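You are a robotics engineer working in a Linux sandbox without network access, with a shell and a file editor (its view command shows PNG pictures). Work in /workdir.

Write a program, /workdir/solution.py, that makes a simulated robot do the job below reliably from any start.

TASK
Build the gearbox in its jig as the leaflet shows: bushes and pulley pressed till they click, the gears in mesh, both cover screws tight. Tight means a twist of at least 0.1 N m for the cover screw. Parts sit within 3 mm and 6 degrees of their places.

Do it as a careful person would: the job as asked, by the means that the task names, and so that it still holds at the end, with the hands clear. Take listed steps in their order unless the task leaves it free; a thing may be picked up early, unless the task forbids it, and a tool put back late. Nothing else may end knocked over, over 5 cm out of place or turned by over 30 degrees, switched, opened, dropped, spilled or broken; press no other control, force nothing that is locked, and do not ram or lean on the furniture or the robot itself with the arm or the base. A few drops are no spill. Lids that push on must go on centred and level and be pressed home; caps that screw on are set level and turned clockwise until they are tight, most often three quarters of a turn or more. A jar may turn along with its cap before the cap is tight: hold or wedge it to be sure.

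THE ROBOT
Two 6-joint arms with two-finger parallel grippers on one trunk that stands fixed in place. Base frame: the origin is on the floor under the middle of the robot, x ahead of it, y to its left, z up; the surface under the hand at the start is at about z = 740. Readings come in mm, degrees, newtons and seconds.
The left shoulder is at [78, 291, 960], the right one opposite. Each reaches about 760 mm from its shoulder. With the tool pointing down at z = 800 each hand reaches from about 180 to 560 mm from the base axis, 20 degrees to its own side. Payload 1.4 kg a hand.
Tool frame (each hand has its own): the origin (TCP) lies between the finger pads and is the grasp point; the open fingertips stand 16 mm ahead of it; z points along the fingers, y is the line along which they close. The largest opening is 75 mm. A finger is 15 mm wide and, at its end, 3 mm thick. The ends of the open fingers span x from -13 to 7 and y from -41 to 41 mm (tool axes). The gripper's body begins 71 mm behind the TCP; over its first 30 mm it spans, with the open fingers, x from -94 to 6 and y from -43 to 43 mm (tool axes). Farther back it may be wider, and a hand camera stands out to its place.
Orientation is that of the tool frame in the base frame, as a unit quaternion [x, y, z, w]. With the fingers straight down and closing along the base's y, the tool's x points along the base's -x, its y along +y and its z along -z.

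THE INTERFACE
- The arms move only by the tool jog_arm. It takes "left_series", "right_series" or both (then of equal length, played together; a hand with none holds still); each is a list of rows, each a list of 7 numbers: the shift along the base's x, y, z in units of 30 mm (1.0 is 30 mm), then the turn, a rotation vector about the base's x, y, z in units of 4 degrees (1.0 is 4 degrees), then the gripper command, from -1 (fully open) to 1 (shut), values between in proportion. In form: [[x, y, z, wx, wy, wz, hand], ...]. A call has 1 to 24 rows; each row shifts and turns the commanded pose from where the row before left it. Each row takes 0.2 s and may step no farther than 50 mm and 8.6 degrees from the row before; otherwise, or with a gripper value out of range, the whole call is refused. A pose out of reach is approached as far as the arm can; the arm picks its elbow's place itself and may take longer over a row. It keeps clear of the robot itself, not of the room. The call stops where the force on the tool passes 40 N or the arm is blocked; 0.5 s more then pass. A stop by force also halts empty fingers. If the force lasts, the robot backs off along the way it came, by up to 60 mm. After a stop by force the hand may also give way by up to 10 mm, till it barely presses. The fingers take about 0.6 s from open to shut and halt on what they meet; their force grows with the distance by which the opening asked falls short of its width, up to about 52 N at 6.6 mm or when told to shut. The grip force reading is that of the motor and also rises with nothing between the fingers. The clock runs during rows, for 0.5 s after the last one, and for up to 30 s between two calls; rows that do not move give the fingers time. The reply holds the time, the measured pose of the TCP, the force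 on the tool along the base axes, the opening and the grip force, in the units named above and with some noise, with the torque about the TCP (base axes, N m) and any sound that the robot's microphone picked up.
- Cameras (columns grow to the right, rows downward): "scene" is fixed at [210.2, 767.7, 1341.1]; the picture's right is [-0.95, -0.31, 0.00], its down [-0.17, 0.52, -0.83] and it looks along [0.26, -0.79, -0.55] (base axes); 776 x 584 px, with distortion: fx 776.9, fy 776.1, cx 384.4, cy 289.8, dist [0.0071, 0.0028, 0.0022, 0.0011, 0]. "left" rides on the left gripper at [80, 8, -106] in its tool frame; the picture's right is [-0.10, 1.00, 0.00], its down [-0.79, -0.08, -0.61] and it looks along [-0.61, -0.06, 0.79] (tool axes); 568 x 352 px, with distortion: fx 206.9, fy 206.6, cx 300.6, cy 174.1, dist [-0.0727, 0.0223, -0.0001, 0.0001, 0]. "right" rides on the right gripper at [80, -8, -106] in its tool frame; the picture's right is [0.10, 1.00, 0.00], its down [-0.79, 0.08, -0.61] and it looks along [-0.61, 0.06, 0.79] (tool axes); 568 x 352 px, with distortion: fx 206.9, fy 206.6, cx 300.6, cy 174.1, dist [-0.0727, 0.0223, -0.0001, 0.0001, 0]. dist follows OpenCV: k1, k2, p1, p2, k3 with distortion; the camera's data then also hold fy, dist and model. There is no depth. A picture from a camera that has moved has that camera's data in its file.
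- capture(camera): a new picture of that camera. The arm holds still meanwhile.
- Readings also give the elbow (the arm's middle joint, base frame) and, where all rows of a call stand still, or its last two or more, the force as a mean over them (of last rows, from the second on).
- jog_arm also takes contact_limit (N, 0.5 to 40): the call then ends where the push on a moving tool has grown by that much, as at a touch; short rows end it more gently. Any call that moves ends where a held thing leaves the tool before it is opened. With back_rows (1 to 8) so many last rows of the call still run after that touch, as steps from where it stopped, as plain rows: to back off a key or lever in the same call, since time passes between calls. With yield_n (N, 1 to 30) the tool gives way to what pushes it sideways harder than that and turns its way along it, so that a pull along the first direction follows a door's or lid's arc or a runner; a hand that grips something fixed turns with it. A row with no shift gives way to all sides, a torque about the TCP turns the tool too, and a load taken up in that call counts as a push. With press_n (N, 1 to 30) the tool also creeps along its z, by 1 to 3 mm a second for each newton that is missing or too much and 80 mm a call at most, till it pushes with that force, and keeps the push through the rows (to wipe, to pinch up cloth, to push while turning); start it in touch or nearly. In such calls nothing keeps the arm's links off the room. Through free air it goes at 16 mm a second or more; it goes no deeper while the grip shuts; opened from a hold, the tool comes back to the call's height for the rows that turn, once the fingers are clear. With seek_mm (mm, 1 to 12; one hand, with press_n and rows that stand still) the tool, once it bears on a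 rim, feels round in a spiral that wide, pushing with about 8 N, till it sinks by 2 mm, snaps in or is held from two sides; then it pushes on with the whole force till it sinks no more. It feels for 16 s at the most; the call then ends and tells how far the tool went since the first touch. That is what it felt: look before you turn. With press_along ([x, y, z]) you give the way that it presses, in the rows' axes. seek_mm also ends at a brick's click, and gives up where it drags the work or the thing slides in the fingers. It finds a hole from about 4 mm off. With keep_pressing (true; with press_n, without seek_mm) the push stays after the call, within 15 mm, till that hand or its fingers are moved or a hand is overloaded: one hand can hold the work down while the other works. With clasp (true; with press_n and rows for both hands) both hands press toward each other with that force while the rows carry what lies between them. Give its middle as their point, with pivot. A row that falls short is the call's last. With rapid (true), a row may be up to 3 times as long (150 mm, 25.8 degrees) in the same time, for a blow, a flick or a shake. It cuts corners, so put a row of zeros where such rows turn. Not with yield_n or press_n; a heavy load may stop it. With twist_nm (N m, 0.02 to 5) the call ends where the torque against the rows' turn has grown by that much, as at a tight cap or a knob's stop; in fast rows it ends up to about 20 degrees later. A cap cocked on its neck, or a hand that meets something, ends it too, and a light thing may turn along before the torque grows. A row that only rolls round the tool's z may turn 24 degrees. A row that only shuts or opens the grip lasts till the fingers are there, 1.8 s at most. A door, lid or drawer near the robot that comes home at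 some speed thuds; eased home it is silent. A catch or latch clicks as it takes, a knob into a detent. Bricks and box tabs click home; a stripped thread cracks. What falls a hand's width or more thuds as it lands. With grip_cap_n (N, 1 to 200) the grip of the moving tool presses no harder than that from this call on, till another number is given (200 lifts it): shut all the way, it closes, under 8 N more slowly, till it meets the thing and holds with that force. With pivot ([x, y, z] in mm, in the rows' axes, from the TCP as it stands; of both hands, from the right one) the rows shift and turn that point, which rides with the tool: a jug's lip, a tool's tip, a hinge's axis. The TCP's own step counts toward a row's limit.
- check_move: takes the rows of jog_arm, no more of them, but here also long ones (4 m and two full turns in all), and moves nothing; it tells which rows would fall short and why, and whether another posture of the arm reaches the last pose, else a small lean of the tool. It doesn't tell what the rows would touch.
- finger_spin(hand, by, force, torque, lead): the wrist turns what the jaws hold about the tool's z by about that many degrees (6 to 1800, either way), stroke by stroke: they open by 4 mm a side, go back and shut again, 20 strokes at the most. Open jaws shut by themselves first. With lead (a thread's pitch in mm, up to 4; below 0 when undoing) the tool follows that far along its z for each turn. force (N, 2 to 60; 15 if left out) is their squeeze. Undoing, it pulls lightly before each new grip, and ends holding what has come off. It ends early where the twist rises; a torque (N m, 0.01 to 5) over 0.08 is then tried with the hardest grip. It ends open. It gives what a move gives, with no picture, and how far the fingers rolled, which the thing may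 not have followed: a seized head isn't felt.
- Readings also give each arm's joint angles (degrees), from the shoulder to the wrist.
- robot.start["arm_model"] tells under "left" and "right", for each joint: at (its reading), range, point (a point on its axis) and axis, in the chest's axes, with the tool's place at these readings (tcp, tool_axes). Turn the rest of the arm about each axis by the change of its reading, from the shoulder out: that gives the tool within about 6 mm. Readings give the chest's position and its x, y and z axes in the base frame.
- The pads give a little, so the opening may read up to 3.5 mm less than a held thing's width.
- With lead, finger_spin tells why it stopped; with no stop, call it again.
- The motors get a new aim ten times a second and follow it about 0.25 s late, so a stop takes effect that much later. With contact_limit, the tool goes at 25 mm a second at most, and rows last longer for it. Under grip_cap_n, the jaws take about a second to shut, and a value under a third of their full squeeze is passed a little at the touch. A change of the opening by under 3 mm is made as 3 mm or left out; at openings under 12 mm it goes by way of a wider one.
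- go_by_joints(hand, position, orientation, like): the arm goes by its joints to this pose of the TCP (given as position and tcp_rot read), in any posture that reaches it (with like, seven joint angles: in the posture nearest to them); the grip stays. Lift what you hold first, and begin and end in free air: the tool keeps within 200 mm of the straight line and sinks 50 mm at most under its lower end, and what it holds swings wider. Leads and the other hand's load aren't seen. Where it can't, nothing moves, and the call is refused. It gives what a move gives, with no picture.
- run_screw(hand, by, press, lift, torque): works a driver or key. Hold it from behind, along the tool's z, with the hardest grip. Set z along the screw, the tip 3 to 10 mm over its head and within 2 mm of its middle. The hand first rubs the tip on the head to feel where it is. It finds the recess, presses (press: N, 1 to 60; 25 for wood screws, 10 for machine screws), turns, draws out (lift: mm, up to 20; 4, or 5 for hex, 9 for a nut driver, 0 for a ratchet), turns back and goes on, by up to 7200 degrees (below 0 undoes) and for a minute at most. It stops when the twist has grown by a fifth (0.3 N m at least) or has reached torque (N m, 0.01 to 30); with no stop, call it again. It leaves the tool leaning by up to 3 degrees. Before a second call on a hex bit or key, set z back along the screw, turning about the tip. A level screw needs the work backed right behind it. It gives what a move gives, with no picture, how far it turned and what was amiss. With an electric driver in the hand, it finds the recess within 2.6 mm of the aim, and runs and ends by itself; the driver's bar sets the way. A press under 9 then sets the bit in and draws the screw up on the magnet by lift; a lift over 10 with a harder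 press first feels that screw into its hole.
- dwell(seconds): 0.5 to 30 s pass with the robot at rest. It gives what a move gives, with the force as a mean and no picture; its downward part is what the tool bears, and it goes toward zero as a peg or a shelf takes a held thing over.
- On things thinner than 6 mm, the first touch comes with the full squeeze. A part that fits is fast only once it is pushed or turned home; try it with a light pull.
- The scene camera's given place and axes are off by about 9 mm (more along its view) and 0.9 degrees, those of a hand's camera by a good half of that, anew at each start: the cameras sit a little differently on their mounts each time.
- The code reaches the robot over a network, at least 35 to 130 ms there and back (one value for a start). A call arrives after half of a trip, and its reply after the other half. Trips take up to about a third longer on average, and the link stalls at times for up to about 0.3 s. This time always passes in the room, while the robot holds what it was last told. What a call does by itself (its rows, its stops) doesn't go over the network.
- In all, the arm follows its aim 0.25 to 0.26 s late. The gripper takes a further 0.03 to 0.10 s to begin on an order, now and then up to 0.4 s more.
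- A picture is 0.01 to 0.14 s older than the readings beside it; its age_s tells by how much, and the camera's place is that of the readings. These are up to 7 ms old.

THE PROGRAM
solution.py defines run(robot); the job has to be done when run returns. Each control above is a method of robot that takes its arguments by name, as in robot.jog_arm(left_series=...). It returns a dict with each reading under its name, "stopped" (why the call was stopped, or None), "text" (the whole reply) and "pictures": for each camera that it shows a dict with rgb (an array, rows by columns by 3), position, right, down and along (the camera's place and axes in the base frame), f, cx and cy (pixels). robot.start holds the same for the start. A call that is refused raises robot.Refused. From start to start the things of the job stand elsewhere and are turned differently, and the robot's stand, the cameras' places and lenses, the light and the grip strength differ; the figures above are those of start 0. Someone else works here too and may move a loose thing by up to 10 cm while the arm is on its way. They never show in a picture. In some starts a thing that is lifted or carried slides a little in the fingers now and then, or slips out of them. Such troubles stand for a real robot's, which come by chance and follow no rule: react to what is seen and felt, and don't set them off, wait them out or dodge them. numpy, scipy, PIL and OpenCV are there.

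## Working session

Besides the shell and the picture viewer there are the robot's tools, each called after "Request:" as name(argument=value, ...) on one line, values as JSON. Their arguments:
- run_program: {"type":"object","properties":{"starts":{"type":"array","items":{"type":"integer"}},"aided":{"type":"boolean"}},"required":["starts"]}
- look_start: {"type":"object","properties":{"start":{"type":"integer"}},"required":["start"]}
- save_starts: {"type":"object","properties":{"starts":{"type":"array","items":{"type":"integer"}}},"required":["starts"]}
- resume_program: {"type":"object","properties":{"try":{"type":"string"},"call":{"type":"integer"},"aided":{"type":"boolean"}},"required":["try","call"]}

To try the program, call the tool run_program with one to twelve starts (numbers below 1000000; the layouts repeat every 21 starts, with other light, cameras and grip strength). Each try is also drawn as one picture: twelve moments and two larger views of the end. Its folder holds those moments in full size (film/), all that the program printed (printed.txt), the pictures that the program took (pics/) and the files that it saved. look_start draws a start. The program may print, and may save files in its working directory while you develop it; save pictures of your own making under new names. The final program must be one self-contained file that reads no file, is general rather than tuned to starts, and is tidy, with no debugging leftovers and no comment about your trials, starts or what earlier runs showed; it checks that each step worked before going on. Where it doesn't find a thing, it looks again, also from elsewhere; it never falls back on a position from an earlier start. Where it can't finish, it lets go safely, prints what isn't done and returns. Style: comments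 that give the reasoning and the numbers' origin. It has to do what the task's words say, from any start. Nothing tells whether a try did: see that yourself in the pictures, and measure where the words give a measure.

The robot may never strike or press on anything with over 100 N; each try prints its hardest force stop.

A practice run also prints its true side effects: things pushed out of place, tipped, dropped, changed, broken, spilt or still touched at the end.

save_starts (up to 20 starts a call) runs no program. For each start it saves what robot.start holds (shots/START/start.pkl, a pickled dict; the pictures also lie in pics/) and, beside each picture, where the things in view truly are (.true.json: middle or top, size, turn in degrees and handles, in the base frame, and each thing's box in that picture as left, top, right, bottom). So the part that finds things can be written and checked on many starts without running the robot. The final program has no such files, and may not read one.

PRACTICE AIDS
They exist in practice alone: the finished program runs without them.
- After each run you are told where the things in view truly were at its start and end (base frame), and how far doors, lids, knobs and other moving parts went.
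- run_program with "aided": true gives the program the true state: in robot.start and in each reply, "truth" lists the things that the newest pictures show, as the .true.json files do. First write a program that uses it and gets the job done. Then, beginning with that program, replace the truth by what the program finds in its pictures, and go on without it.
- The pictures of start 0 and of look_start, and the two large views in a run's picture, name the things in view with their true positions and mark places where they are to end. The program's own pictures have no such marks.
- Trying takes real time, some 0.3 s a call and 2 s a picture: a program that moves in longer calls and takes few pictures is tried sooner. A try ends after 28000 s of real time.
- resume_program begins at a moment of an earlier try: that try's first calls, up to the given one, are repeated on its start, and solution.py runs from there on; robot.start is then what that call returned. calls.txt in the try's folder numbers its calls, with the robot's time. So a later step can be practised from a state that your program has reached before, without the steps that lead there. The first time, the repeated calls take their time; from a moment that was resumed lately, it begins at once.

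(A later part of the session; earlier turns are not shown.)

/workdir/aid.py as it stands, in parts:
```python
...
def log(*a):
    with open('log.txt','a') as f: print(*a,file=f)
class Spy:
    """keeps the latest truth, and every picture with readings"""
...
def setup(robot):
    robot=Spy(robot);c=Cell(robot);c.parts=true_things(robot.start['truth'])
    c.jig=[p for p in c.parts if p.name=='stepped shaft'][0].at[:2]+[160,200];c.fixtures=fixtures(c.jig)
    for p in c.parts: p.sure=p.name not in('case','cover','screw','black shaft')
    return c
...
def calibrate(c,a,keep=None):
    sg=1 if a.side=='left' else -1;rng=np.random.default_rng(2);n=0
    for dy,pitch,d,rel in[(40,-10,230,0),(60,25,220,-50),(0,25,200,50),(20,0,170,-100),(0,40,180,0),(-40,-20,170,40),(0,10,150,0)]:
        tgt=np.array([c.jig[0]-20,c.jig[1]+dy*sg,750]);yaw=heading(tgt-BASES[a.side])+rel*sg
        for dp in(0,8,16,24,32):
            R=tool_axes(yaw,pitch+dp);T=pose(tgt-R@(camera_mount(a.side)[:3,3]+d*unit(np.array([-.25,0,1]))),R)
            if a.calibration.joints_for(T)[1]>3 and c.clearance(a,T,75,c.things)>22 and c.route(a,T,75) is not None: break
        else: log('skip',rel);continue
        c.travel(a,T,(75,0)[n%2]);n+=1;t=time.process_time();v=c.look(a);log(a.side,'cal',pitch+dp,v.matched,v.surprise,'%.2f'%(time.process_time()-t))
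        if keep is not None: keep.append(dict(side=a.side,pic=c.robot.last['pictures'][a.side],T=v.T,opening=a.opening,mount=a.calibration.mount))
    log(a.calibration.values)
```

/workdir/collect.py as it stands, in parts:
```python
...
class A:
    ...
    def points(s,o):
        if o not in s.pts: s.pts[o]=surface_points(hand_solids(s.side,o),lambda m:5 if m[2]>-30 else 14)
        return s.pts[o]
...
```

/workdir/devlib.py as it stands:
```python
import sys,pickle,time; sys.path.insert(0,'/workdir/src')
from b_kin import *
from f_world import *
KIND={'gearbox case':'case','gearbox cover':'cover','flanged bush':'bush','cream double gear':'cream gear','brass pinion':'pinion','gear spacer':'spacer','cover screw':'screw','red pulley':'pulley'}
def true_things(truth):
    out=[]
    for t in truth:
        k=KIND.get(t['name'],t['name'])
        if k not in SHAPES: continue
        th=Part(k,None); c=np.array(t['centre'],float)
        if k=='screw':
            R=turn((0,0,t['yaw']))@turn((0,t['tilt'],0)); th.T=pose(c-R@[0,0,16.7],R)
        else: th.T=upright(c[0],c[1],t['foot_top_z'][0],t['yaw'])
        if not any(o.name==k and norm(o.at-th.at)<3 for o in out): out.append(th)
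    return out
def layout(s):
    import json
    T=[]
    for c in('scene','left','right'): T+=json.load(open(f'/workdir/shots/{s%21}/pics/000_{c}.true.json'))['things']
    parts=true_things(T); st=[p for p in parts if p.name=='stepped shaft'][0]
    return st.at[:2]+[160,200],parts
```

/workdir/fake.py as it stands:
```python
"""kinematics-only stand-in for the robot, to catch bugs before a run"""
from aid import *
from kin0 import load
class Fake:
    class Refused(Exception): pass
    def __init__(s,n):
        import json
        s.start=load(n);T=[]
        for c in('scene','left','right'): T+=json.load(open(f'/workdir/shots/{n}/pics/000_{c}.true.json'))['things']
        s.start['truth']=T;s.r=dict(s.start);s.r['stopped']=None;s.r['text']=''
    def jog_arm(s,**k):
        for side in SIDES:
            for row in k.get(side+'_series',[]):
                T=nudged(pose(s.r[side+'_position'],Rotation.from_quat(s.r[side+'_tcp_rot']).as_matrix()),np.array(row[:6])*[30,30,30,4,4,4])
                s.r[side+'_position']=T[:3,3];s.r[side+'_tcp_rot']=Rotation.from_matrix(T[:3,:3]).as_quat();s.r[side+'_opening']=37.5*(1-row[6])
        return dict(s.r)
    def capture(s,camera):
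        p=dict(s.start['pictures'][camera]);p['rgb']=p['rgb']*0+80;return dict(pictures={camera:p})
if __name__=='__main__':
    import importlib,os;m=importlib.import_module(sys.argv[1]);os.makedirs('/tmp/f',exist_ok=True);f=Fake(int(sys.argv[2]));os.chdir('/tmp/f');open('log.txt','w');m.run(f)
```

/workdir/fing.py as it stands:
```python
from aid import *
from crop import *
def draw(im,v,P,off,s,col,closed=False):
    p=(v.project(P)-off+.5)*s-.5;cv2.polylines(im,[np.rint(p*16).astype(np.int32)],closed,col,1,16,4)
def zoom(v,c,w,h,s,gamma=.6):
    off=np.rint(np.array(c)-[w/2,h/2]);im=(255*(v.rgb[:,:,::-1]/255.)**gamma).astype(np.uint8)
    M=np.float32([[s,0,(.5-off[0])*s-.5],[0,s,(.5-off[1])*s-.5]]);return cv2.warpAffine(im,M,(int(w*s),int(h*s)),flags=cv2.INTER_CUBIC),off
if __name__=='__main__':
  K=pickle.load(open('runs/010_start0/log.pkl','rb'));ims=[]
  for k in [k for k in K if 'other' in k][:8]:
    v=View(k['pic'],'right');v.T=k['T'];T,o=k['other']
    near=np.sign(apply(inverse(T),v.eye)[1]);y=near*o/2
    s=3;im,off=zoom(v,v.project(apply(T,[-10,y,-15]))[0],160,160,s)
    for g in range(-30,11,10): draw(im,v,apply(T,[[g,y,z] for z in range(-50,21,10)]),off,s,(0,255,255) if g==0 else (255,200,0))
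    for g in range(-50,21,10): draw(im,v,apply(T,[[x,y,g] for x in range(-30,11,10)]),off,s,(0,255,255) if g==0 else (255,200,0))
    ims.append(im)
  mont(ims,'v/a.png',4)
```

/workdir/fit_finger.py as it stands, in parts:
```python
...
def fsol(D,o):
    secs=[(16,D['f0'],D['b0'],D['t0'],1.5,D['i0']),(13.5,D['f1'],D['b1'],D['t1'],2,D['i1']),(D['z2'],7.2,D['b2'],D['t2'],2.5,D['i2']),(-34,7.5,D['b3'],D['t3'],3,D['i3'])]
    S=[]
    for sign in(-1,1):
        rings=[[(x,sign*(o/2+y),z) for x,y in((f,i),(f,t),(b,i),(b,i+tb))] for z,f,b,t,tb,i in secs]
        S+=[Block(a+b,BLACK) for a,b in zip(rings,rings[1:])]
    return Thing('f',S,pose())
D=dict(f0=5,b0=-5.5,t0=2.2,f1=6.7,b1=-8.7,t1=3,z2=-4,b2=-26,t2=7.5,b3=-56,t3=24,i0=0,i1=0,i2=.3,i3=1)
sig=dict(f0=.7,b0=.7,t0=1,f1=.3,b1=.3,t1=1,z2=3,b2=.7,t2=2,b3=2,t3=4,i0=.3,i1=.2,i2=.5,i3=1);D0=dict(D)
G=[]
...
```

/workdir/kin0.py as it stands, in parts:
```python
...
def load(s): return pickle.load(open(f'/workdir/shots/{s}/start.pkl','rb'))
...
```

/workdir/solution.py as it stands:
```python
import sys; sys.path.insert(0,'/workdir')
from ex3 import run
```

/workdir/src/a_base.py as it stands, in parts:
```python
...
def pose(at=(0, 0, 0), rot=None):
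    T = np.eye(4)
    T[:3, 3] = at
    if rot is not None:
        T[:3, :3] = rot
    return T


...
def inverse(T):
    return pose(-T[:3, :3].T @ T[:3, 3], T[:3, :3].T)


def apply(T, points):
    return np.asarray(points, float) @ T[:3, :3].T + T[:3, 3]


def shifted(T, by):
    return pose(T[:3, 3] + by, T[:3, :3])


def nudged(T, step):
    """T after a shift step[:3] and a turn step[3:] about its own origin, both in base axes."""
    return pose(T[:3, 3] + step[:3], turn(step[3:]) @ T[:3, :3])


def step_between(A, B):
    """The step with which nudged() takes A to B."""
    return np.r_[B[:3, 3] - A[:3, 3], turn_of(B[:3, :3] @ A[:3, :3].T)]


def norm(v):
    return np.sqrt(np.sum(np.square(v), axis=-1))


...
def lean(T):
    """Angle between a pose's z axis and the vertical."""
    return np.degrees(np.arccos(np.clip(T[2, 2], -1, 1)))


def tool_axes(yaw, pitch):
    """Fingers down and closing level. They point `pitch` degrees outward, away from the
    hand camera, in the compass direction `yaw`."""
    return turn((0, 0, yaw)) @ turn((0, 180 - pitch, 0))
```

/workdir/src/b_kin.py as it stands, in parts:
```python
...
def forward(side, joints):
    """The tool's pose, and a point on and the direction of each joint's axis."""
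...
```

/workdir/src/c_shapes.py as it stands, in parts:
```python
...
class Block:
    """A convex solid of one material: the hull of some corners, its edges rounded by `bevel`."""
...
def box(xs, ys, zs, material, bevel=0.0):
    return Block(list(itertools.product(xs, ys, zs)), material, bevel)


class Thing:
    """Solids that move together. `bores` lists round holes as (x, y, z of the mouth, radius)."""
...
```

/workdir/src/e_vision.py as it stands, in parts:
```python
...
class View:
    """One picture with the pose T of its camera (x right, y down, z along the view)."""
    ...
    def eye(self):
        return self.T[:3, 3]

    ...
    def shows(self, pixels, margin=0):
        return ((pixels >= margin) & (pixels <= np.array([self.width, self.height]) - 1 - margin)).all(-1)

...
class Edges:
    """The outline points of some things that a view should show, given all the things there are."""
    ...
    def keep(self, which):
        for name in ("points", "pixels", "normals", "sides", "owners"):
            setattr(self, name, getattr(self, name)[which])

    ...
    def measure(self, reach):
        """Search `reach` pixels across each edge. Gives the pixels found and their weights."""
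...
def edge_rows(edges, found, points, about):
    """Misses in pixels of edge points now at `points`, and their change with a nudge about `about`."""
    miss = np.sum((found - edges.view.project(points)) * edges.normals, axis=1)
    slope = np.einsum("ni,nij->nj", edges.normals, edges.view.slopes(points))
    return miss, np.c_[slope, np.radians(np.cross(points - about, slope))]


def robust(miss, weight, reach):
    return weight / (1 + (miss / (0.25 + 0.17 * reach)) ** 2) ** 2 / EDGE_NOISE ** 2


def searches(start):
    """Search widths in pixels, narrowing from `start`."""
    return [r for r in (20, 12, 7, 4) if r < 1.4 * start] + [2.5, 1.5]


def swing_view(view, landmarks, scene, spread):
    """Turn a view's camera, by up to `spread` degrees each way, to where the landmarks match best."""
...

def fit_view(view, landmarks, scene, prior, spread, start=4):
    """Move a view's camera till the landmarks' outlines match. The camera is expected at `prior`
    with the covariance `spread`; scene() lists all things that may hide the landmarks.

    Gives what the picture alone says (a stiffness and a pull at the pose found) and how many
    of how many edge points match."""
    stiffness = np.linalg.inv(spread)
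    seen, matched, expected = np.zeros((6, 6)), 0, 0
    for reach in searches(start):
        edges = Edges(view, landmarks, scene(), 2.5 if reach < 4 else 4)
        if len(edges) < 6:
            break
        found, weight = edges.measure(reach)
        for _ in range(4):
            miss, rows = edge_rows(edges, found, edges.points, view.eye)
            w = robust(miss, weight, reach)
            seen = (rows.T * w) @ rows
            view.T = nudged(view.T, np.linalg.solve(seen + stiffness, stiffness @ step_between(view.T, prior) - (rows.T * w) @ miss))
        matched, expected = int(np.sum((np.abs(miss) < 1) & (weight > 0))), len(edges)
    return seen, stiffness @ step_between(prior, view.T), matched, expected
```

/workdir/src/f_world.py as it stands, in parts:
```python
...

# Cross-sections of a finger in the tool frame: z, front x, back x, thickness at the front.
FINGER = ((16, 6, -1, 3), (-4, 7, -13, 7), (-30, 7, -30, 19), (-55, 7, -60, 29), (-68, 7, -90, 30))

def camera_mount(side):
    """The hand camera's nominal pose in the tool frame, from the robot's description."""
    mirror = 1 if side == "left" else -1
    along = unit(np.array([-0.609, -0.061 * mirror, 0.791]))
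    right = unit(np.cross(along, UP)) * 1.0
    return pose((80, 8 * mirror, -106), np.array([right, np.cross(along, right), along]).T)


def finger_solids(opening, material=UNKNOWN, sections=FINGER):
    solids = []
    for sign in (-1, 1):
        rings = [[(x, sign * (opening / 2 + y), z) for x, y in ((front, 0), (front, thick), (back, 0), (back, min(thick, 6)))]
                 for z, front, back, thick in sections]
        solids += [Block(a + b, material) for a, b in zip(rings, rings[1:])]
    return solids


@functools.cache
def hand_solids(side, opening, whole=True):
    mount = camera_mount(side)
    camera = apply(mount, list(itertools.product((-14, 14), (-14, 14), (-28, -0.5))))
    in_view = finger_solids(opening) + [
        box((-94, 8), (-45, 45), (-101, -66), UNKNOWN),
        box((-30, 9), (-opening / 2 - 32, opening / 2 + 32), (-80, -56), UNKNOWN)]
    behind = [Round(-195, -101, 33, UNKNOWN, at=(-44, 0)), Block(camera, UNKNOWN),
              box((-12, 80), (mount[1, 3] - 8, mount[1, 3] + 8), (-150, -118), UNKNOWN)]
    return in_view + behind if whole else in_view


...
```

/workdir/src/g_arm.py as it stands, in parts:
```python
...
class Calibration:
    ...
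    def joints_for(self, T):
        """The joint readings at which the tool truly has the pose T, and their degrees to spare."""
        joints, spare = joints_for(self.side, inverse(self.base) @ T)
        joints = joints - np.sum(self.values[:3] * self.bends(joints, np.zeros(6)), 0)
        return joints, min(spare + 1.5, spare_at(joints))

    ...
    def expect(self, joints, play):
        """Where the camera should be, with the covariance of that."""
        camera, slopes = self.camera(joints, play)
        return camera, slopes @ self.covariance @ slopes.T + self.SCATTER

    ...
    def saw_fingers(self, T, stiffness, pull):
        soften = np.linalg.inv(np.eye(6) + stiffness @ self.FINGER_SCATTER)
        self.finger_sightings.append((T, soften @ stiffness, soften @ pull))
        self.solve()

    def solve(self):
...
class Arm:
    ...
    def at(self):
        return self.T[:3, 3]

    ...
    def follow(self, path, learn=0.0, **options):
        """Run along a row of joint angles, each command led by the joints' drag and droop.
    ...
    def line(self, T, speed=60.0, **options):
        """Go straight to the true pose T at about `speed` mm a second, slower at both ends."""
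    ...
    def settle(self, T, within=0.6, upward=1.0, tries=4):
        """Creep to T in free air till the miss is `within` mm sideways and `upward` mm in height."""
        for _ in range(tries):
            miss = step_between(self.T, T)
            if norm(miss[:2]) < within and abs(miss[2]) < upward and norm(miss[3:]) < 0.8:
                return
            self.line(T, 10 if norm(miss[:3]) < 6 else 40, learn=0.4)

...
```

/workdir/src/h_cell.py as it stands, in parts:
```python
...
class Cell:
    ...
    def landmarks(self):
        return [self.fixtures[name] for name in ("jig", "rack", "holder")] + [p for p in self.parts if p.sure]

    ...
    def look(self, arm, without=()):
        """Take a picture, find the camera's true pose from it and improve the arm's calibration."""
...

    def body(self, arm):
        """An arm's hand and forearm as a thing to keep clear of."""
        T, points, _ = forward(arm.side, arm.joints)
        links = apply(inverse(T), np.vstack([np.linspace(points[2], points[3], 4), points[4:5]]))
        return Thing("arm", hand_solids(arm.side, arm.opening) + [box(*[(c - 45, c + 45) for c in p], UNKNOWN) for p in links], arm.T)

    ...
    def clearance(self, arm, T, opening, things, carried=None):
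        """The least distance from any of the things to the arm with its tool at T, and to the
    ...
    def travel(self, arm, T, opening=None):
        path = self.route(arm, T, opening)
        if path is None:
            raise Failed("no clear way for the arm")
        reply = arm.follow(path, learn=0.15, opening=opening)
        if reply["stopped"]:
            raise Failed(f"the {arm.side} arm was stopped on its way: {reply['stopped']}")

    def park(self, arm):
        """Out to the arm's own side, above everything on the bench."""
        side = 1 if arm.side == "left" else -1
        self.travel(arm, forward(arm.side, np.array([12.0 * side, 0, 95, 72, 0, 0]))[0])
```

View /workdir/v/a.png

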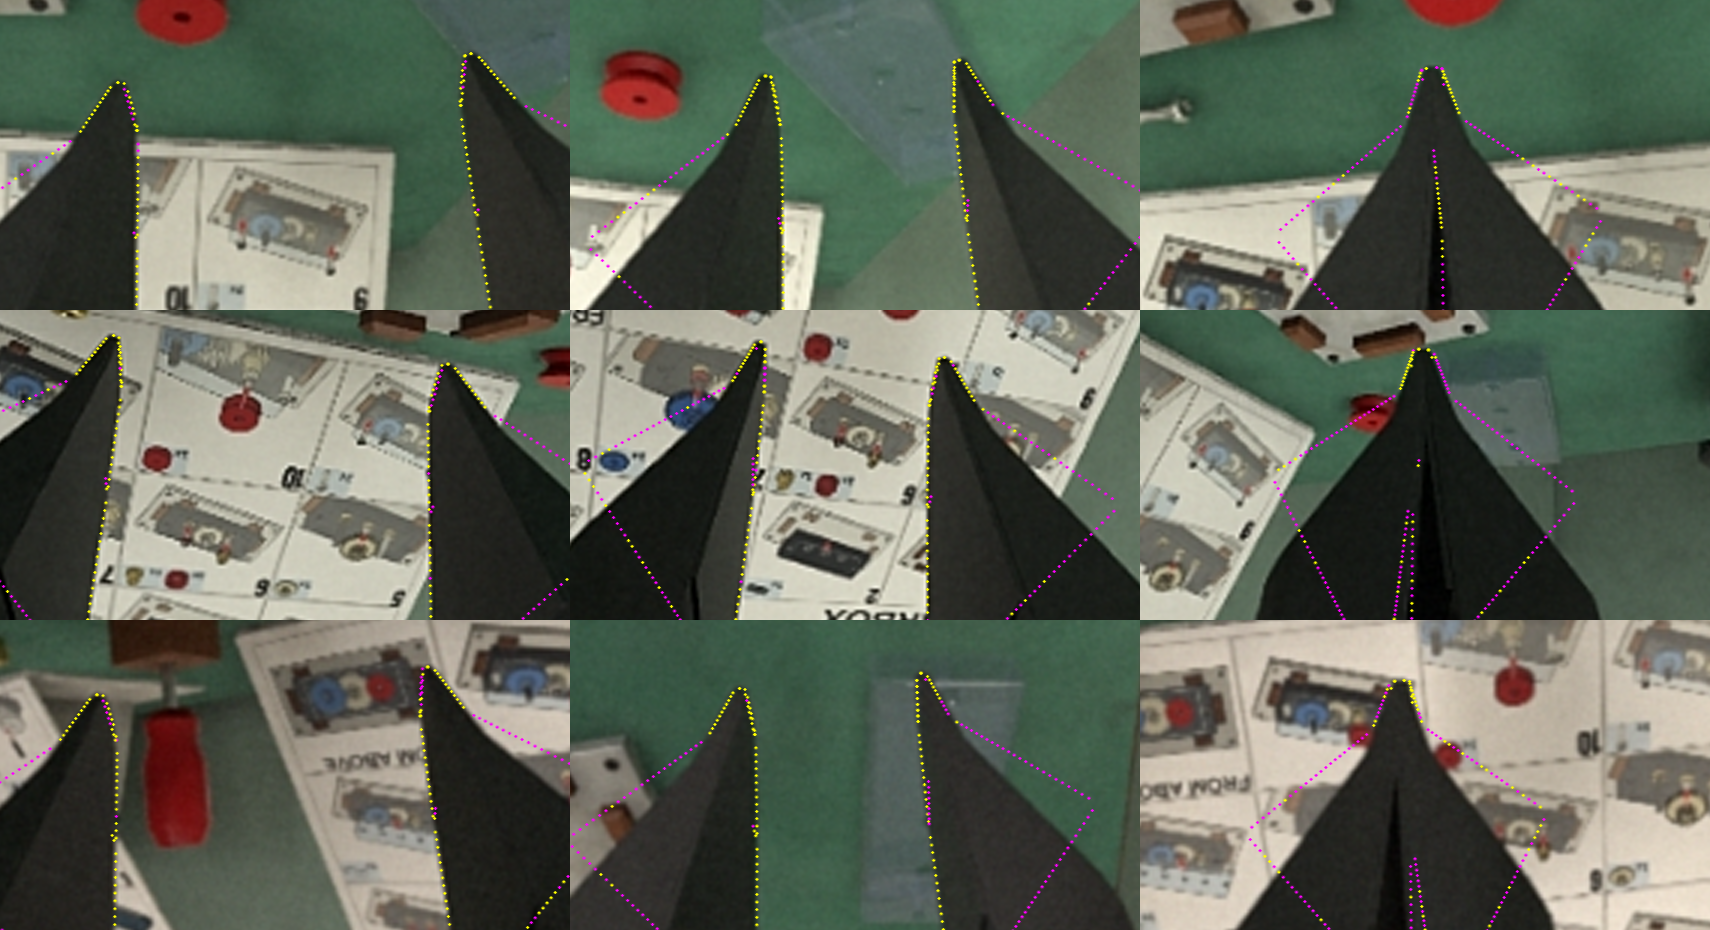

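```bash
cd /workdir; sed -i "s/^D=dict(f0=5.*/D=dict(f0=4.6,b0=-5.4,t0=2.2,f1=6.9,b1=-8.5,t1=2.4,z2=-9,b2=-29,t2=6,b3=-53,t3=15,i0=0.2,i1=0,i2=.5,i3=2.5)/" fit_finger.py; python fit_finger.py | cut -c1-250
```

```text
7 0.7082000300288185
4 0.3620657622814199
2.5 0.3246763199568076
2.5 0.32302891463041605
1.5 0.30822207778691746
1.5 0.3118166029453486
{'f0': 4.26, 'b0': -5.31, 't0': 2.37, 'f1': 6.93, 'b1': -8.26, 't1': 2.13, 'z2': -11.11, 'b2': -27.51, 't2': 6.01, 'b3': -51.04, 't3': 14.45, 'i0': 0.36, 'i1': 0.07, 'i2': 0.54, 'i3': 2.77}
0 left [-2.36 -4.29  4.27  0.32  0.11 -0.03] [-0.49  0.02 -0.56 -0.01  0.   -0.09] [0.29 0.94 0.48] [75.0, 75.0, 40.0, 40.0, 0.0, 0.0]
0 right [ 2.17 -0.58 -5.88  0.12 -0.    0.15] [-0.15  0.43 -0.21 -0.01  0.    0.14] [0.22 0.96 0.4 ] [75.0, 75.0, 40.0, 40.0, 0.0, 0.0]
1 left [-4.12 -5.89  6.75  0.3  -0.    0.04] [-0.12 -0.08 -0.17  0.    0.    0.04] [0.23 0.92 0.45] [74.7, 74.7, 39.7, 39.7, 0.0, 0.0]
1 right [-4.03 -1.07 -5.66 -0.03 -0.03  0.2 ] [-0.25  0.4  -0.35 -0.    0.01  0.17] [0.28 0.93 0.47] [74.7, 75.0, 39.7, 39.7, 0.0, 0.0]
19 left [-1.76  1.58  1.81  0.19 -0.28 -0.12] [-0.19 -0.44 -0.21 -0.    0.01 -0.11] [0.24 0.95 0.49] [74.5, 75.0, 40.0, 40.0, 0.0, 0.0]
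19 right [-5.25 -3.11 -0.14  0.27 -0.12 -0.16] [-0.02 -0.5   0.06  0.   -0.   -0.23] [0.22 0.91 0.45] [74.8, 74.8, 39.6, 40.0, 0.0, 0.0]
5 left [ 0.64  2.82 -3.96  0.12 -0.08 -0.02] [ 0.08  0.13  0.25 -0.   -0.    0.06] [0.24 0.95 0.42] [74.8, 75.0, 39.8, 40.0, 0.0, 0.0]
5 right [ 0.63  5.02 -8.6  -0.5   0.42  0.15] [ 0.18  0.56  0.36 -0.   -0.    0.29] [0.25 0.96 0.45] [74.8, 75.0, 40.0, 40.0, 0.0, 0.0]
```

```bash
cd /workdir; python -c "
import cv2
im=cv2.imread('v/a.png');cv2.imwrite('v/a.png',cv2.resize(im[:620],None,fx=.7,fy=.7,interpolation=cv2.INTER_AREA))"
```

```text
(no output)
```

View /workdir/v/a.png

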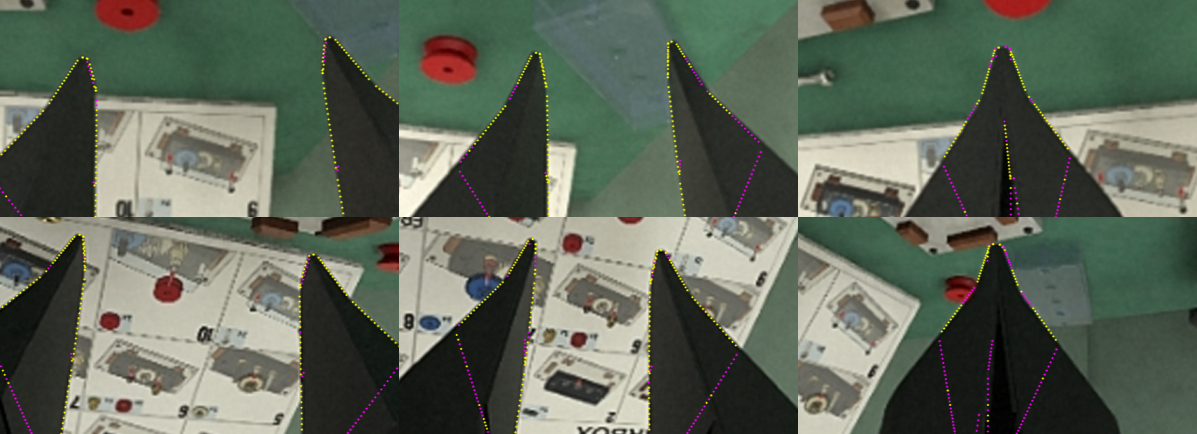

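```bash
cd /workdir; python - <<'E'
s=open('fit_finger.py').read()
s=s.replace("(b,i),(b,i+tb))] for z,f,b,t,tb,i in secs]","(b,ib),(b,ib+tb))] for (z,f,b,t,tb,i),ib in zip(secs,[D['i0'],D['i1'],D['k2'],D['k3']])]")
s=s.replace("z2=-9,b2=-29,t2=6,b3=-53,t3=15","z2=-11,b2=-32.5,t2=6,b3=-55,t3=14.5,k2=1.5,k3=3.5").replace("z2=3,b2=.7,t2=2,b3=2,","z2=.01,b2=.01,t2=2,b3=.01,k2=2,k3=3,")
open('fit_finger.py','w').write(s)
E
python fit_finger.py | cut -c1-300 | sed -n '6,9p'
```

```text
1.5 0.367909044027318
{'f0': 4.22, 'b0': -5.3, 't0': 2.39, 'f1': 6.96, 'b1': -8.26, 't1': 2.09, 'z2': -11.0, 'b2': -32.5, 't2': 5.96, 'b3': -55.0, 't3': 14.41, 'k2': 1.56, 'k3': 3.52, 'i0': 0.34, 'i1': 0.05, 'i2': 0.56, 'i3': 2.5}
0 left [-2.36 -4.32  4.28  0.32  0.11 -0.05] [-0.49 -0.01 -0.55 -0.01  0.   -0.11] [0.29 0.94 0.48] [75.0, 75.0, 40.0, 40.0, 0.0, 0.0]
0 right [ 2.21 -0.58 -5.81  0.12 -0.01  0.18] [-0.11  0.43 -0.14 -0.    0.    0.17] [0.22 0.96 0.4 ] [75.0, 75.0, 40.0, 40.0, 0.0, 0.0]
```

```bash
cd /workdir; python - <<'E'
s=open('src/f_world.py').read()
a=s.index('# Cross-sections of a finger');b=s.index('def camera_mount')
s=s[:a]+'''# Cross-sections of a finger in the tool frame, measured in pictures from the other hand: z, the x of
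# its front and back edges, and how far the inner and the outer face lie from the pad at these edges.
FINGER = ((16, 4.2, -5.3, 0.3, 2.4, 0.3, 1.9), (13.5, 7, -8.3, 0, 2.1, 0, 2.1), (-11, 7.2, -32.5, 0.55, 6, 1.55, 4),
          (-34, 7.5, -55, 2.5, 14.4, 3.5, 8), (-58, 8, -80, 3, 23, 4, 18))


'''+s[b:]
a=s.index('def finger_solids');b=s.index('@functools.cache')
s=s[:a]+'''def finger_solids(opening, material=UNKNOWN):
    solids = []
    for sign in (-1, 1):
        rings = [[(x, sign * (opening / 2 + y), z) for x, y in zip((front, front, back, back), faces)]
                 for z, front, back, *faces in FINGER]
        solids += [Block(a + b, material) for a, b in zip(rings, rings[1:])]
    return solids


'''+s[b:]
s=s.replace("box((-30, 9), (-opening / 2 - 32, opening / 2 + 32), (-80, -56), UNKNOWN)]","box((-84, 9), (-opening / 2 - 26, opening / 2 + 26), (-74, -56), UNKNOWN)]")
open('src/f_world.py','w').write(s)

s=open('src/e_vision.py').read()
s+='''

def fit_thing(thing, sightings, spread, start=4):
    """Move a thing till its outline matches in all sightings, each a view and the things it shows.

    spread is the covariance of a nudge from the pose it has now. Gives the new covariance and
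    the share of the outline that matches."""
    prior, stiffness = thing.T.copy(), np.linalg.inv(spread)
    normal, matched, expected = stiffness, 0, 0
    for reach in searches(start):
        measured = []
        for view, scene in sightings:
            edges = Edges(view, [thing], scene, 1.5 if thing.reach < 40 else 2.5)
            if len(edges) > 3:
                measured.append((edges, apply(inverse(thing.T), edges.points), *edges.measure(reach)))
        for _ in range(4):
            normal, wish, matched, expected = stiffness, stiffness @ step_between(thing.T, prior), 0, 0
            for edges, local, found, weight in measured:
                miss, rows = edge_rows(edges, found, apply(thing.T, local), thing.at)
                w = robust(miss, weight, reach) * (0.6 if thing.reach < 40 else 1)
                normal, wish = normal + (rows.T * w) @ rows, wish + (rows.T * w) @ miss
                matched, expected = matched + np.sum((np.abs(miss) < 1) & (weight > 0)), expected + len(edges)
            thing.T = nudged(thing.T, np.linalg.solve(normal, wish))
    return np.linalg.inv(normal), matched / max(expected, 8)


def spread_of(R=np.eye(3), shift=(0, 0, 0), turns=(0, 0, 0)):
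    """Covariance of a nudge whose standard deviations are given along the axes R."""
    axes = np.kron(np.eye(2), R[:3, :3])
    return axes @ np.diag(np.maximum(np.r_[shift, turns], 0.01) ** 2) @ axes.T
'''
open('src/e_vision.py','w').write(s)

s=open('src/h_cell.py').read()
s=s.replace('''    def body(self, arm):''','''    def sight_fingers(self, arm, view):
        """Find where the camera sits on the hand, from the empty fingers' outline in a view."""
        calibration, kept = arm.calibration, view.T
        fingers = [Thing("fingers", finger_solids(75 if arm.opening > 73 else arm.opening, BLACK), pose())]
        prior, spread = calibration.mount, calibration.covariance[24:, 24:] + calibration.FINGER_SCATTER
        view.T = prior.copy()
        if not calibration.finger_sightings:
            swing_view(view, fingers, fingers, 7)
        stiffness, pull, matched, expected = fit_view(view, fingers, lambda: fingers, prior, spread, 7, nearest=-26)
        if matched > 0.6 * expected:
            calibration.saw_fingers(view.T, stiffness, pull)
        view.T = kept
        return matched / max(expected, 1)

    def body(self, arm):''')
open('src/h_cell.py','w').write(s)
s=open('src/e_vision.py').read()
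s=s.replace("def fit_view(view, landmarks, scene, prior, spread, start=4):","def fit_view(view, landmarks, scene, prior, spread, start=4, nearest=-np.inf):").replace('''        if len(edges) < 6:
            break
        found''','''        edges.keep(edges.points[:, 2] > nearest)
        if len(edges) < 6:
            break
        found''')
open('src/e_vision.py','w').write(s)
s=open('aid.py').read()
s=s.replace("v=c.look(a);log(a.side,'cal',pitch+dp,v.matched,v.surprise,","v=c.look(a);log(a.side,'cal',pitch+dp,v.matched,v.surprise,c.sight_fingers(a,v),")
s+='''
def save(c,name):
    r=c.robot;c.robot=None
    for a in c.arms.values(): a.robot=None
    pickle.dump((c,r.truth),open(f'state_{name}.pkl','wb'));c.robot=r
    for a in c.arms.values(): a.robot=r
    log('STATE',name,'call',r.n+getattr(c,'n0',0));c.calls=r.n+getattr(c,'n0',0)
    open(f'state_{name}.n','w').write(str(c.calls))
def restore(robot,path):
    c,truth=pickle.load(open(path,'rb'));c.robot=Spy(robot);c.robot.truth=truth;c.n0=int(open(path.replace('.pkl','.n')).read())
    for a in c.arms.values(): a.robot=c.robot
    return c
NAME={v:k for k,v in KIND.items()}
def truth_of(c,p):
    ts=[t for t in c.robot.truth if t['name']==NAME.get(p.name,p.name)]
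    if not ts: return None
    m=apply(p.T,p.middle);t=min(ts,key=lambda t:norm(np.array(t['centre'])-m))
    return 'true %s tilt %s yaw %s | est %s lean %.1f'%(t['centre'],t.get('tilt'),t.get('yaw'),m.round(1),lean(p.T))
'''
open('aid.py','w').write(s)
E
cat > src/i_plan.py <<'E'
from h_cell import *
# ---------------------------------------------------------------- choosing grasps

# For each upright part: the width where it is held, and how far above its foot the fingers end.
HOLDS = {"case": (59.0, 11.0), "cover": (59.0, 6.0), "bush": (14.4, 7.0), "stepped shaft": (8.0, 30.0),
         "short shaft": (8.0, 27.0), "black shaft": (8.0, 32.0), "cream gear": (20.5, 12.0), "pinion": (13.5, 12.0),
         "spacer": (13.4, 2.5), "blue gear": (16.5, 9.5), "pulley": (31.8, 3.0)}
SLACK = 5.0             # gap between each pad and the part while the hand comes down


def tool_over(point, yaw, pitch):
    """The tool's pose at which the fingers reach down to `point`, the pads' ends right above it."""
    R = tool_axes(yaw, pitch)
    # A fingertip's two corners are rounded by 3 mm about these points.
    lowest = min(R[2] @ corner for corner in ((4, 0, 13), (-3.8, 0, 13))) - 3
    middle = R @ (np.interp(pitch, (-45, -15, 0, 15, 45), (-8, -2.5, 0, 1.5, 2.5)), 0, 12)
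    return pose(np.asarray(point) - [middle[0], middle[1], lowest], R)


class Stop:
    """A pose at which a hand takes or leaves a part, coming straight down by `rise` mm."""

    def __init__(self, cell, arm, T, part, part_T, opening, rise, things):
        self.cell, self.arm, self.T, self.opening, self.rise, self.things = cell, arm, T, opening, rise, things
        self.part, self.part_T = part, part_T
        joints, spare = joints_for(arm.side, inverse(arm.calibration.base) @ np.array([T, shifted(T, rise * UP)]))
        joints = joints - arm.calibration.values[0]
        self.spare = min(spare.min() + 1.5, *map(spare_at, joints))
        # A nearly stretched arm is unsteady, and a wrist far round leaves no room to correct.
        self.least = np.inf if self.spare < 2 else 12 / self.spare + (joints[0, 4] / 70) ** 2 + (joints[0, 5] / 130) ** 2

    @functools.cached_property
    def room(self):
        room = self.cell.clearance(self.arm, self.T, self.opening, self.things)
        for height in np.arange(12, self.rise + 6, 12) if room > 0 else ():
            room = min(room, self.cell.clearance(self.arm, shifted(self.T, height * UP), self.opening, self.things))
        return room

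    @property
    def cost(self):
        return np.inf if self.least == np.inf or self.room < 1.5 else self.least + 8 / self.room


def cheapest(stops):
    """The best of many stops, without working out the room of those that can't win."""
    best, lowest = None, np.inf
    for stop in sorted(stops, key=lambda stop: stop.least):
        if stop.least + 0.6 >= lowest:
            break
        if stop.cost < lowest:
            best, lowest = stop, stop.cost
    return best
E
cat > ex4.py <<'E'
from aid import *
def run(robot):
    c=setup(robot);L,R=c.arms['left'],c.arms['right']
    c.park(R);calibrate(c,L);c.park(L);calibrate(c,R);c.park(R);save(c,'cal')
    from i_plan import tool_over
    spot=np.array([450,40,740.])
    for pitch,yaw in((30,-20),(50,-20),(10,-20),(-20,-20)):
        if pitch<20: spot=np.array([465,70,740.]) if pitch>0 else np.array([400,262,740.])
        T=tool_over(spot,yaw,pitch)
        if L.calibration.joints_for(T)[1]<2 or c.clearance(L,T,8,[t for t in c.things if t.name!='bench'])<3: log('skip',pitch);continue
        c.travel(L,shifted(T,[0,0,40]),8);L.line(shifted(T,[0,0,8]),40);L.settle(shifted(T,[0,0,5]));v=c.look(L)
        base=L.joints.copy();q0=L.calibration.joints_for(L.T)[0];z0=L.at[2]-T[2,3]
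        for z in(3,1,-1,-3,-5,-8,-12):
            r=L.follow([L.calibration.joints_for(shifted(T,[0,0,z]))[0]],rest=2);m=step_between(T,L.T)[:3];f=L.force
            v=c.look(L) if 0 else None
            vv=View(robot.capture(camera='left')['pictures']['left'],'left');pr,sp=L.calibration.expect(L.joints,L.play);vv.T=pr.copy()
            fit_view(vv,c.landmarks(),lambda:c.scene(vv),pr,sp+spread_of(shift=(3,3,3),turns=(1,1,1)),7)
            log(pitch,z,'model',m,'seen',step_between(T,vv.T@inverse(L.calibration.mount)),'F',f,r['stopped'])
        L.line(shifted(T,[0,0,40]),40)
E
sed -i 's/ex3/ex4/' solution.py; python fake.py ex4 0; grep skip /tmp/f/log.txt
```

```text
skip 40
skip -100
skip 40
skip 50
```

Request:
run_program(starts=[0], aided=true)

```text
start 0: the program ran to its end; ended at 112 s after 84 calls; force stops 0; side effects: none; picture: runs/011_start0/film.png
truly, at the start (base frame, mm): gearbox case middle [391.0, 157.0, 753.0], turned -94.0 degrees; stepped shaft middle [380.0, -160.0, 774.0], turned -90.0 degrees; short shaft middle [415.0, -160.0, 767.0], turned -90.0 degrees; black shaft middle [450.0, -160.0, 777.0], turned -90.0 degrees; brass pinion middle [394.0, -211.0, 753.0], turned 7.0 degrees; cream double gear middle [415.0, 25.0, 753.0], turned 174.0 degrees; gear spacer middle [403.0, -34.0, 744.0], turned 98.0 degrees; blue gear middle [612.0, -216.0, 748.0], turned -130.0 degrees; gearbox cover middle [556.0, 287.0, 751.0], turned 40.0 degrees; flanged bush middle [338.0, -68.0, 747.0], turned -143.0 degrees; flanged bush middle [347.0, 279.0, 747.0], turned 52.0 degrees; flanged bush middle [534.0, -105.0, 747.0], turned -109.0 degrees; cover screw middle [457.0, 132.0, 744.0], turned 156.0 degrees; cover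 screw middle [626.0, 36.0, 744.0], turned -154.0 degrees; red pulley middle [584.0, 177.0, 747.0], turned 82.0 degrees; long socket screw middle [384.0, -272.0, 806.0], turned -90.0 degrees
truly, at the end (base frame, mm): gearbox case middle [391.0, 157.0, 753.0], turned -94.0 degrees; stepped shaft middle [380.0, -160.0, 774.0], turned -90.0 degrees; short shaft middle [415.0, -160.0, 767.0], turned -90.0 degrees; black shaft middle [450.0, -160.0, 777.0], turned -90.0 degrees; brass pinion middle [394.0, -211.0, 753.0], turned 7.0 degrees; cream double gear middle [415.0, 25.0, 753.0], turned 174.0 degrees; gear spacer middle [403.0, -34.0, 744.0], turned 98.0 degrees; blue gear middle [612.0, -216.0, 748.0], turned -130.0 degrees; gearbox cover middle [556.0, 287.0, 751.0], turned 40.0 degrees; flanged bush middle [338.0, -68.0, 747.0], turned -143.0 degrees; flanged bush middle [347.0, 279.0, 747.0], turned 52.0 degrees; flanged bush middle [534.0, -105.0, 747.0], turned -109.0 degrees; cover screw middle [457.0, 132.0, 744.0], turned 156.0 degrees; cover screw middle [626.0, 36.0, 744.0], turned -154.0 degrees; red pulley middle [584.0, 177.0, 747.0], turned 82.0 degrees; long socket screw middle [384.0, -272.0, 806.0], turned -90.0 degrees
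```

```bash
cd /workdir; grep -v '^ *\[' runs/011_start0/log.txt | cut -c1-150
```

```text
left cal 14 656 [ 5.64  0.07 -0.37 -0.51  3.63  1.99] 0.9935483870967742 0.90
left cal 25 610 [-0.09 -0.86 -0.9   0.02  0.42  0.02] 0.6991150442477876 0.30
left cal 25 608 [-0.53 -1.54 -0.64 -0.08  0.08 -0.14] 0.9354838709677419 0.31
left cal 0 589 [ 0.47  0.78  0.46  0.06 -0.07  0.13] 0.8411214953271028 0.29
left cal 40 727 [ 0.42  0.35 -0.23 -0.2  -0.05 -0.08] 0.9419354838709677 0.31
skip 40
left cal 18 683 [-0.82 -0.28 -0.61 -0.09  0.11 -0.08] 0.8878504672897196 0.29
right cal 22 511 [-2.89 -6.23  2.67  2.04 -0.27  0.69] 0.912751677852349 0.75
right cal 25 425 [ 0.81  0.62 -0.12  0.13  0.15  0.1 ] 0.6630434782608695 0.30
right cal 33 631 [-0.26  0.24 -0.79  0.03  0.03 -0.07] 0.9395973154362416 0.30
skip -100
right cal 40 483 [ 0.94  0.31  0.3  -0.04 -0.11  0.1 ] 0.8279569892473119 0.30
skip 40
right cal 34 475 [ 0.09  0.29  0.49  0.06 -0.07 -0.1 ] 0.9328859060402684 0.30
STATE cal call 25
30 3 model [-0.19  0.07  3.22] seen [-0.39 -0.14  3.75 -0.2   0.01  0.14] F [-0.74  0.82  0.54] None
30 1 model [-0.13 -0.31  1.64] seen [-0.12 -0.29  2.25 -0.16  0.05  0.11] F [-1.04  0.49  0.79] None
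30 -1 model [-0.18 -0.3  -0.05] seen [-0.05 -0.25  0.64 -0.29 -0.14  0.09] F [-0.24  0.13  0.48] None
30 -3 model [-0.01 -0.12 -0.34] seen [-0.07 -0.29  0.61 -0.29 -0.16  0.1 ] F [-2.95  1.77  3.07] None
30 -5 model [-0.15 -0.29 -0.44] seen [-0.06 -0.3   0.62 -0.27 -0.13  0.09] F [-2.23  1.02  3.91] None
30 -8 model [ 0.12 -0.12 -0.63] seen [-0.05 -0.29  0.62 -0.25 -0.11  0.09] F [-4.73  2.86  6.36] None
30 -12 model [-0.04 -0.3  -1.03] seen [-0.07 -0.32  0.61 -0.26 -0.16  0.1 ] F [-3.57  2.16 10.64] None
skip 50
10 3 model [ 0.49 -0.67  3.96] seen [ 0.72 -0.11  4.25 -0.05 -0.1   0.35] F [-0.34  0.19  0.06] None
10 1 model [-0.22  0.22  1.56] seen [-0.43  0.22  1.77  0.   -0.11  0.09] F [-0.09  0.03 -0.03] None
10 -1 model [0.12 0.23 0.14] seen [-0.07  0.13  0.73 -0.04 -0.15  0.06] F [-1.45  0.78  0.5 ] None
10 -3 model [ 2.58 -1.57 -0.14] seen [ 2.24 -1.71  0.25 -0.45 -0.6   0.06] F [ 1.23 -0.48 -0.05] None
10 -5 model [ 2.48 -1.37 -0.65] seen [ 2.18 -1.67  0.25 -0.48 -0.64  0.06] F [ 1.24 -1.18  3.68] None
10 -8 model [ 2.17 -1.5  -0.83] seen [ 2.16 -1.7   0.25 -0.47 -0.68  0.05] F [-1.47  0.73  2.91] None
10 -12 model [ 2.33 -1.31 -0.96] seen [ 2.19 -1.69  0.24 -0.48 -0.67  0.05] F [-1.9   0.91  5.57] None
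-20 3 model [ 0.57 -0.48  2.84] seen [ 0.42 -0.25  2.46  0.01 -0.52 -0.02] F [-1.07  0.55  0.25] None
-20 1 model [ 1.17 -0.53  1.13] seen [ 0.78 -0.22  0.93 -0.01 -0.57  0.01] F [ 1.73 -0.06  1.13] None
-20 -1 model [ 1.16 -0.44  0.92] seen [ 0.77 -0.21  0.86 -0.04 -0.52  0.02] F [ 1.15 -0.39  3.08] None
-20 -3 model [ 1.07 -0.33  0.79] seen [ 0.8  -0.23  0.88 -0.04 -0.48  0.07] F [-2.06  0.58  2.58] None
-20 -5 model [ 1.1  -0.55  0.72] seen [ 0.84 -0.26  0.95  0.01 -0.44  0.04] F [ 1.84 -0.91  3.5 ] None
-20 -8 model [ 1.2  -0.52  0.42] seen [ 0.81 -0.26  0.89 -0.   -0.41  0.04] F [ 1.52 -0.34  5.72] None
-20 -12 model [ 1.07 -0.33  0.1 ] seen [ 0.82 -0.24  0.82 -0.01 -0.38  0.06] F [-0.31 -0.36  6.11] None
```

```bash
cd /workdir
cat > ex5.py <<'E'
from aid import *
from i_plan import *
def run(robot):
    c=restore(robot,'/workdir/runs/011_start0/state_cal.pkl');L=c.arms['left'];out=[];rng=np.random.default_rng(0)
    for pitch,yaw,spot in((30,-20,(450,40,740)),(12,-10,(465,70,740))):
        T=tool_over(spot,yaw,pitch)
        c.travel(L,shifted(T,[0,0,40]),8);L.line(shifted(T,[0,0,8]),40);L.settle(shifted(T,[0,0,5]))
        def rec(r):
            out.append((joints_for('left',L.command)[0]-L.droop,L.joints,L.force,L.torque));log(step_between(T,L.T),L.force,L.torque,r['stopped'])
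        q0=L.calibration.joints_for(T)[0];C=forward('left',q0+L.droop)[0]
        for z in(-5,-10,-15,-20,-25,-30): rec(L.jog([shifted(C,[0,0,z+2.5]),shifted(C,[0,0,z])],rest=3))
        for k in range(8): rec(L.jog([nudged(C,np.r_[rng.normal(0,3,2),-22+rng.normal(0,3),rng.normal(0,2.5,3)])],rest=3))
        L.jog([C]);L.line(shifted(T,[0,0,6]),20);L.settle(shifted(T,[0,0,2]))
        for kw in(dict(press_n=10,press_along=[0,0,-1]),dict(press_n=22,press_along=[0,0,-1])):
            r=L.jog([],rest=20,**kw);log(kw,step_between(T,L.T),L.force,r['stopped'],[l for l in r['text'].split('\n') if not l.startswith(('left_','right_','chest','time'))])
            r=L.jog([],rest=3);log('after',step_between(T,L.T),L.force)
        L.command=L.read.copy();r=L.jog([shifted(L.command,[0,0,z]) for z in range(5,45,5)]);log('up 40',step_between(T,L.T),L.force)
        L.command=L.read.copy()
    pickle.dump(out,open('log.pkl','wb'))
E
sed -i 's/ex4/ex5/' solution.py
```

```text
(no output)
```

Request:
resume_program(try="011_start0", call=25, aided=true)

```text
start 0: the program ran to its end; ended at 147 s after 57 calls; force stops 0; side effects: none; picture: runs/012_start0/film.png
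truly, at the start (base frame, mm): gearbox case middle [391.0, 157.0, 753.0], turned -94.0 degrees; stepped shaft middle [380.0, -160.0, 774.0], turned -90.0 degrees; short shaft middle [415.0, -160.0, 767.0], turned -90.0 degrees; black shaft middle [450.0, -160.0, 777.0], turned -90.0 degrees; brass pinion middle [394.0, -211.0, 753.0], turned 7.0 degrees; cream double gear middle [415.0, 25.0, 753.0], turned 174.0 degrees; gear spacer middle [403.0, -34.0, 744.0], turned 98.0 degrees; blue gear middle [612.0, -216.0, 748.0], turned -130.0 degrees; gearbox cover middle [556.0, 287.0, 751.0], turned 40.0 degrees; flanged bush middle [338.0, -68.0, 747.0], turned -143.0 degrees; flanged bush middle [347.0, 279.0, 747.0], turned 52.0 degrees; flanged bush middle [534.0, -105.0, 747.0], turned -109.0 degrees; cover screw middle [457.0, 132.0, 744.0], turned 156.0 degrees; cover screw middle [626.0, 36.0, 744.0], turned -154.0 degrees; red pulley middle [584.0, 177.0, 747.0], turned 82.0 degrees; long socket screw middle [384.0, -272.0, 806.0], turned -90.0 degrees
truly, at the end (base frame, mm): gearbox case middle [391.0, 157.0, 753.0], turned -94.0 degrees; stepped shaft middle [380.0, -160.0, 774.0], turned -90.0 degrees; short shaft middle [415.0, -160.0, 767.0], turned -90.0 degrees; black shaft middle [450.0, -160.0, 777.0], turned -90.0 degrees; brass pinion middle [394.0, -211.0, 753.0], turned 7.0 degrees; cream double gear middle [415.0, 25.0, 753.0], turned 174.0 degrees; gear spacer middle [403.0, -34.0, 744.0], turned 98.0 degrees; blue gear middle [612.0, -216.0, 748.0], turned -130.0 degrees; gearbox cover middle [556.0, 287.0, 751.0], turned 40.0 degrees; flanged bush middle [338.0, -68.0, 747.0], turned -143.0 degrees; flanged bush middle [347.0, 279.0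, 747.0], turned 52.0 degrees; flanged bush middle [534.0, -105.0, 747.0], turned -109.0 degrees; cover screw middle [457.0, 132.0, 744.0], turned 156.0 degrees; cover screw middle [626.0, 36.0, 744.0], turned -154.0 degrees; red pulley middle [584.0, 177.0, 747.0], turned 82.0 degrees; long socket screw middle [384.0, -272.0, 806.0], turned -90.0 degrees
```

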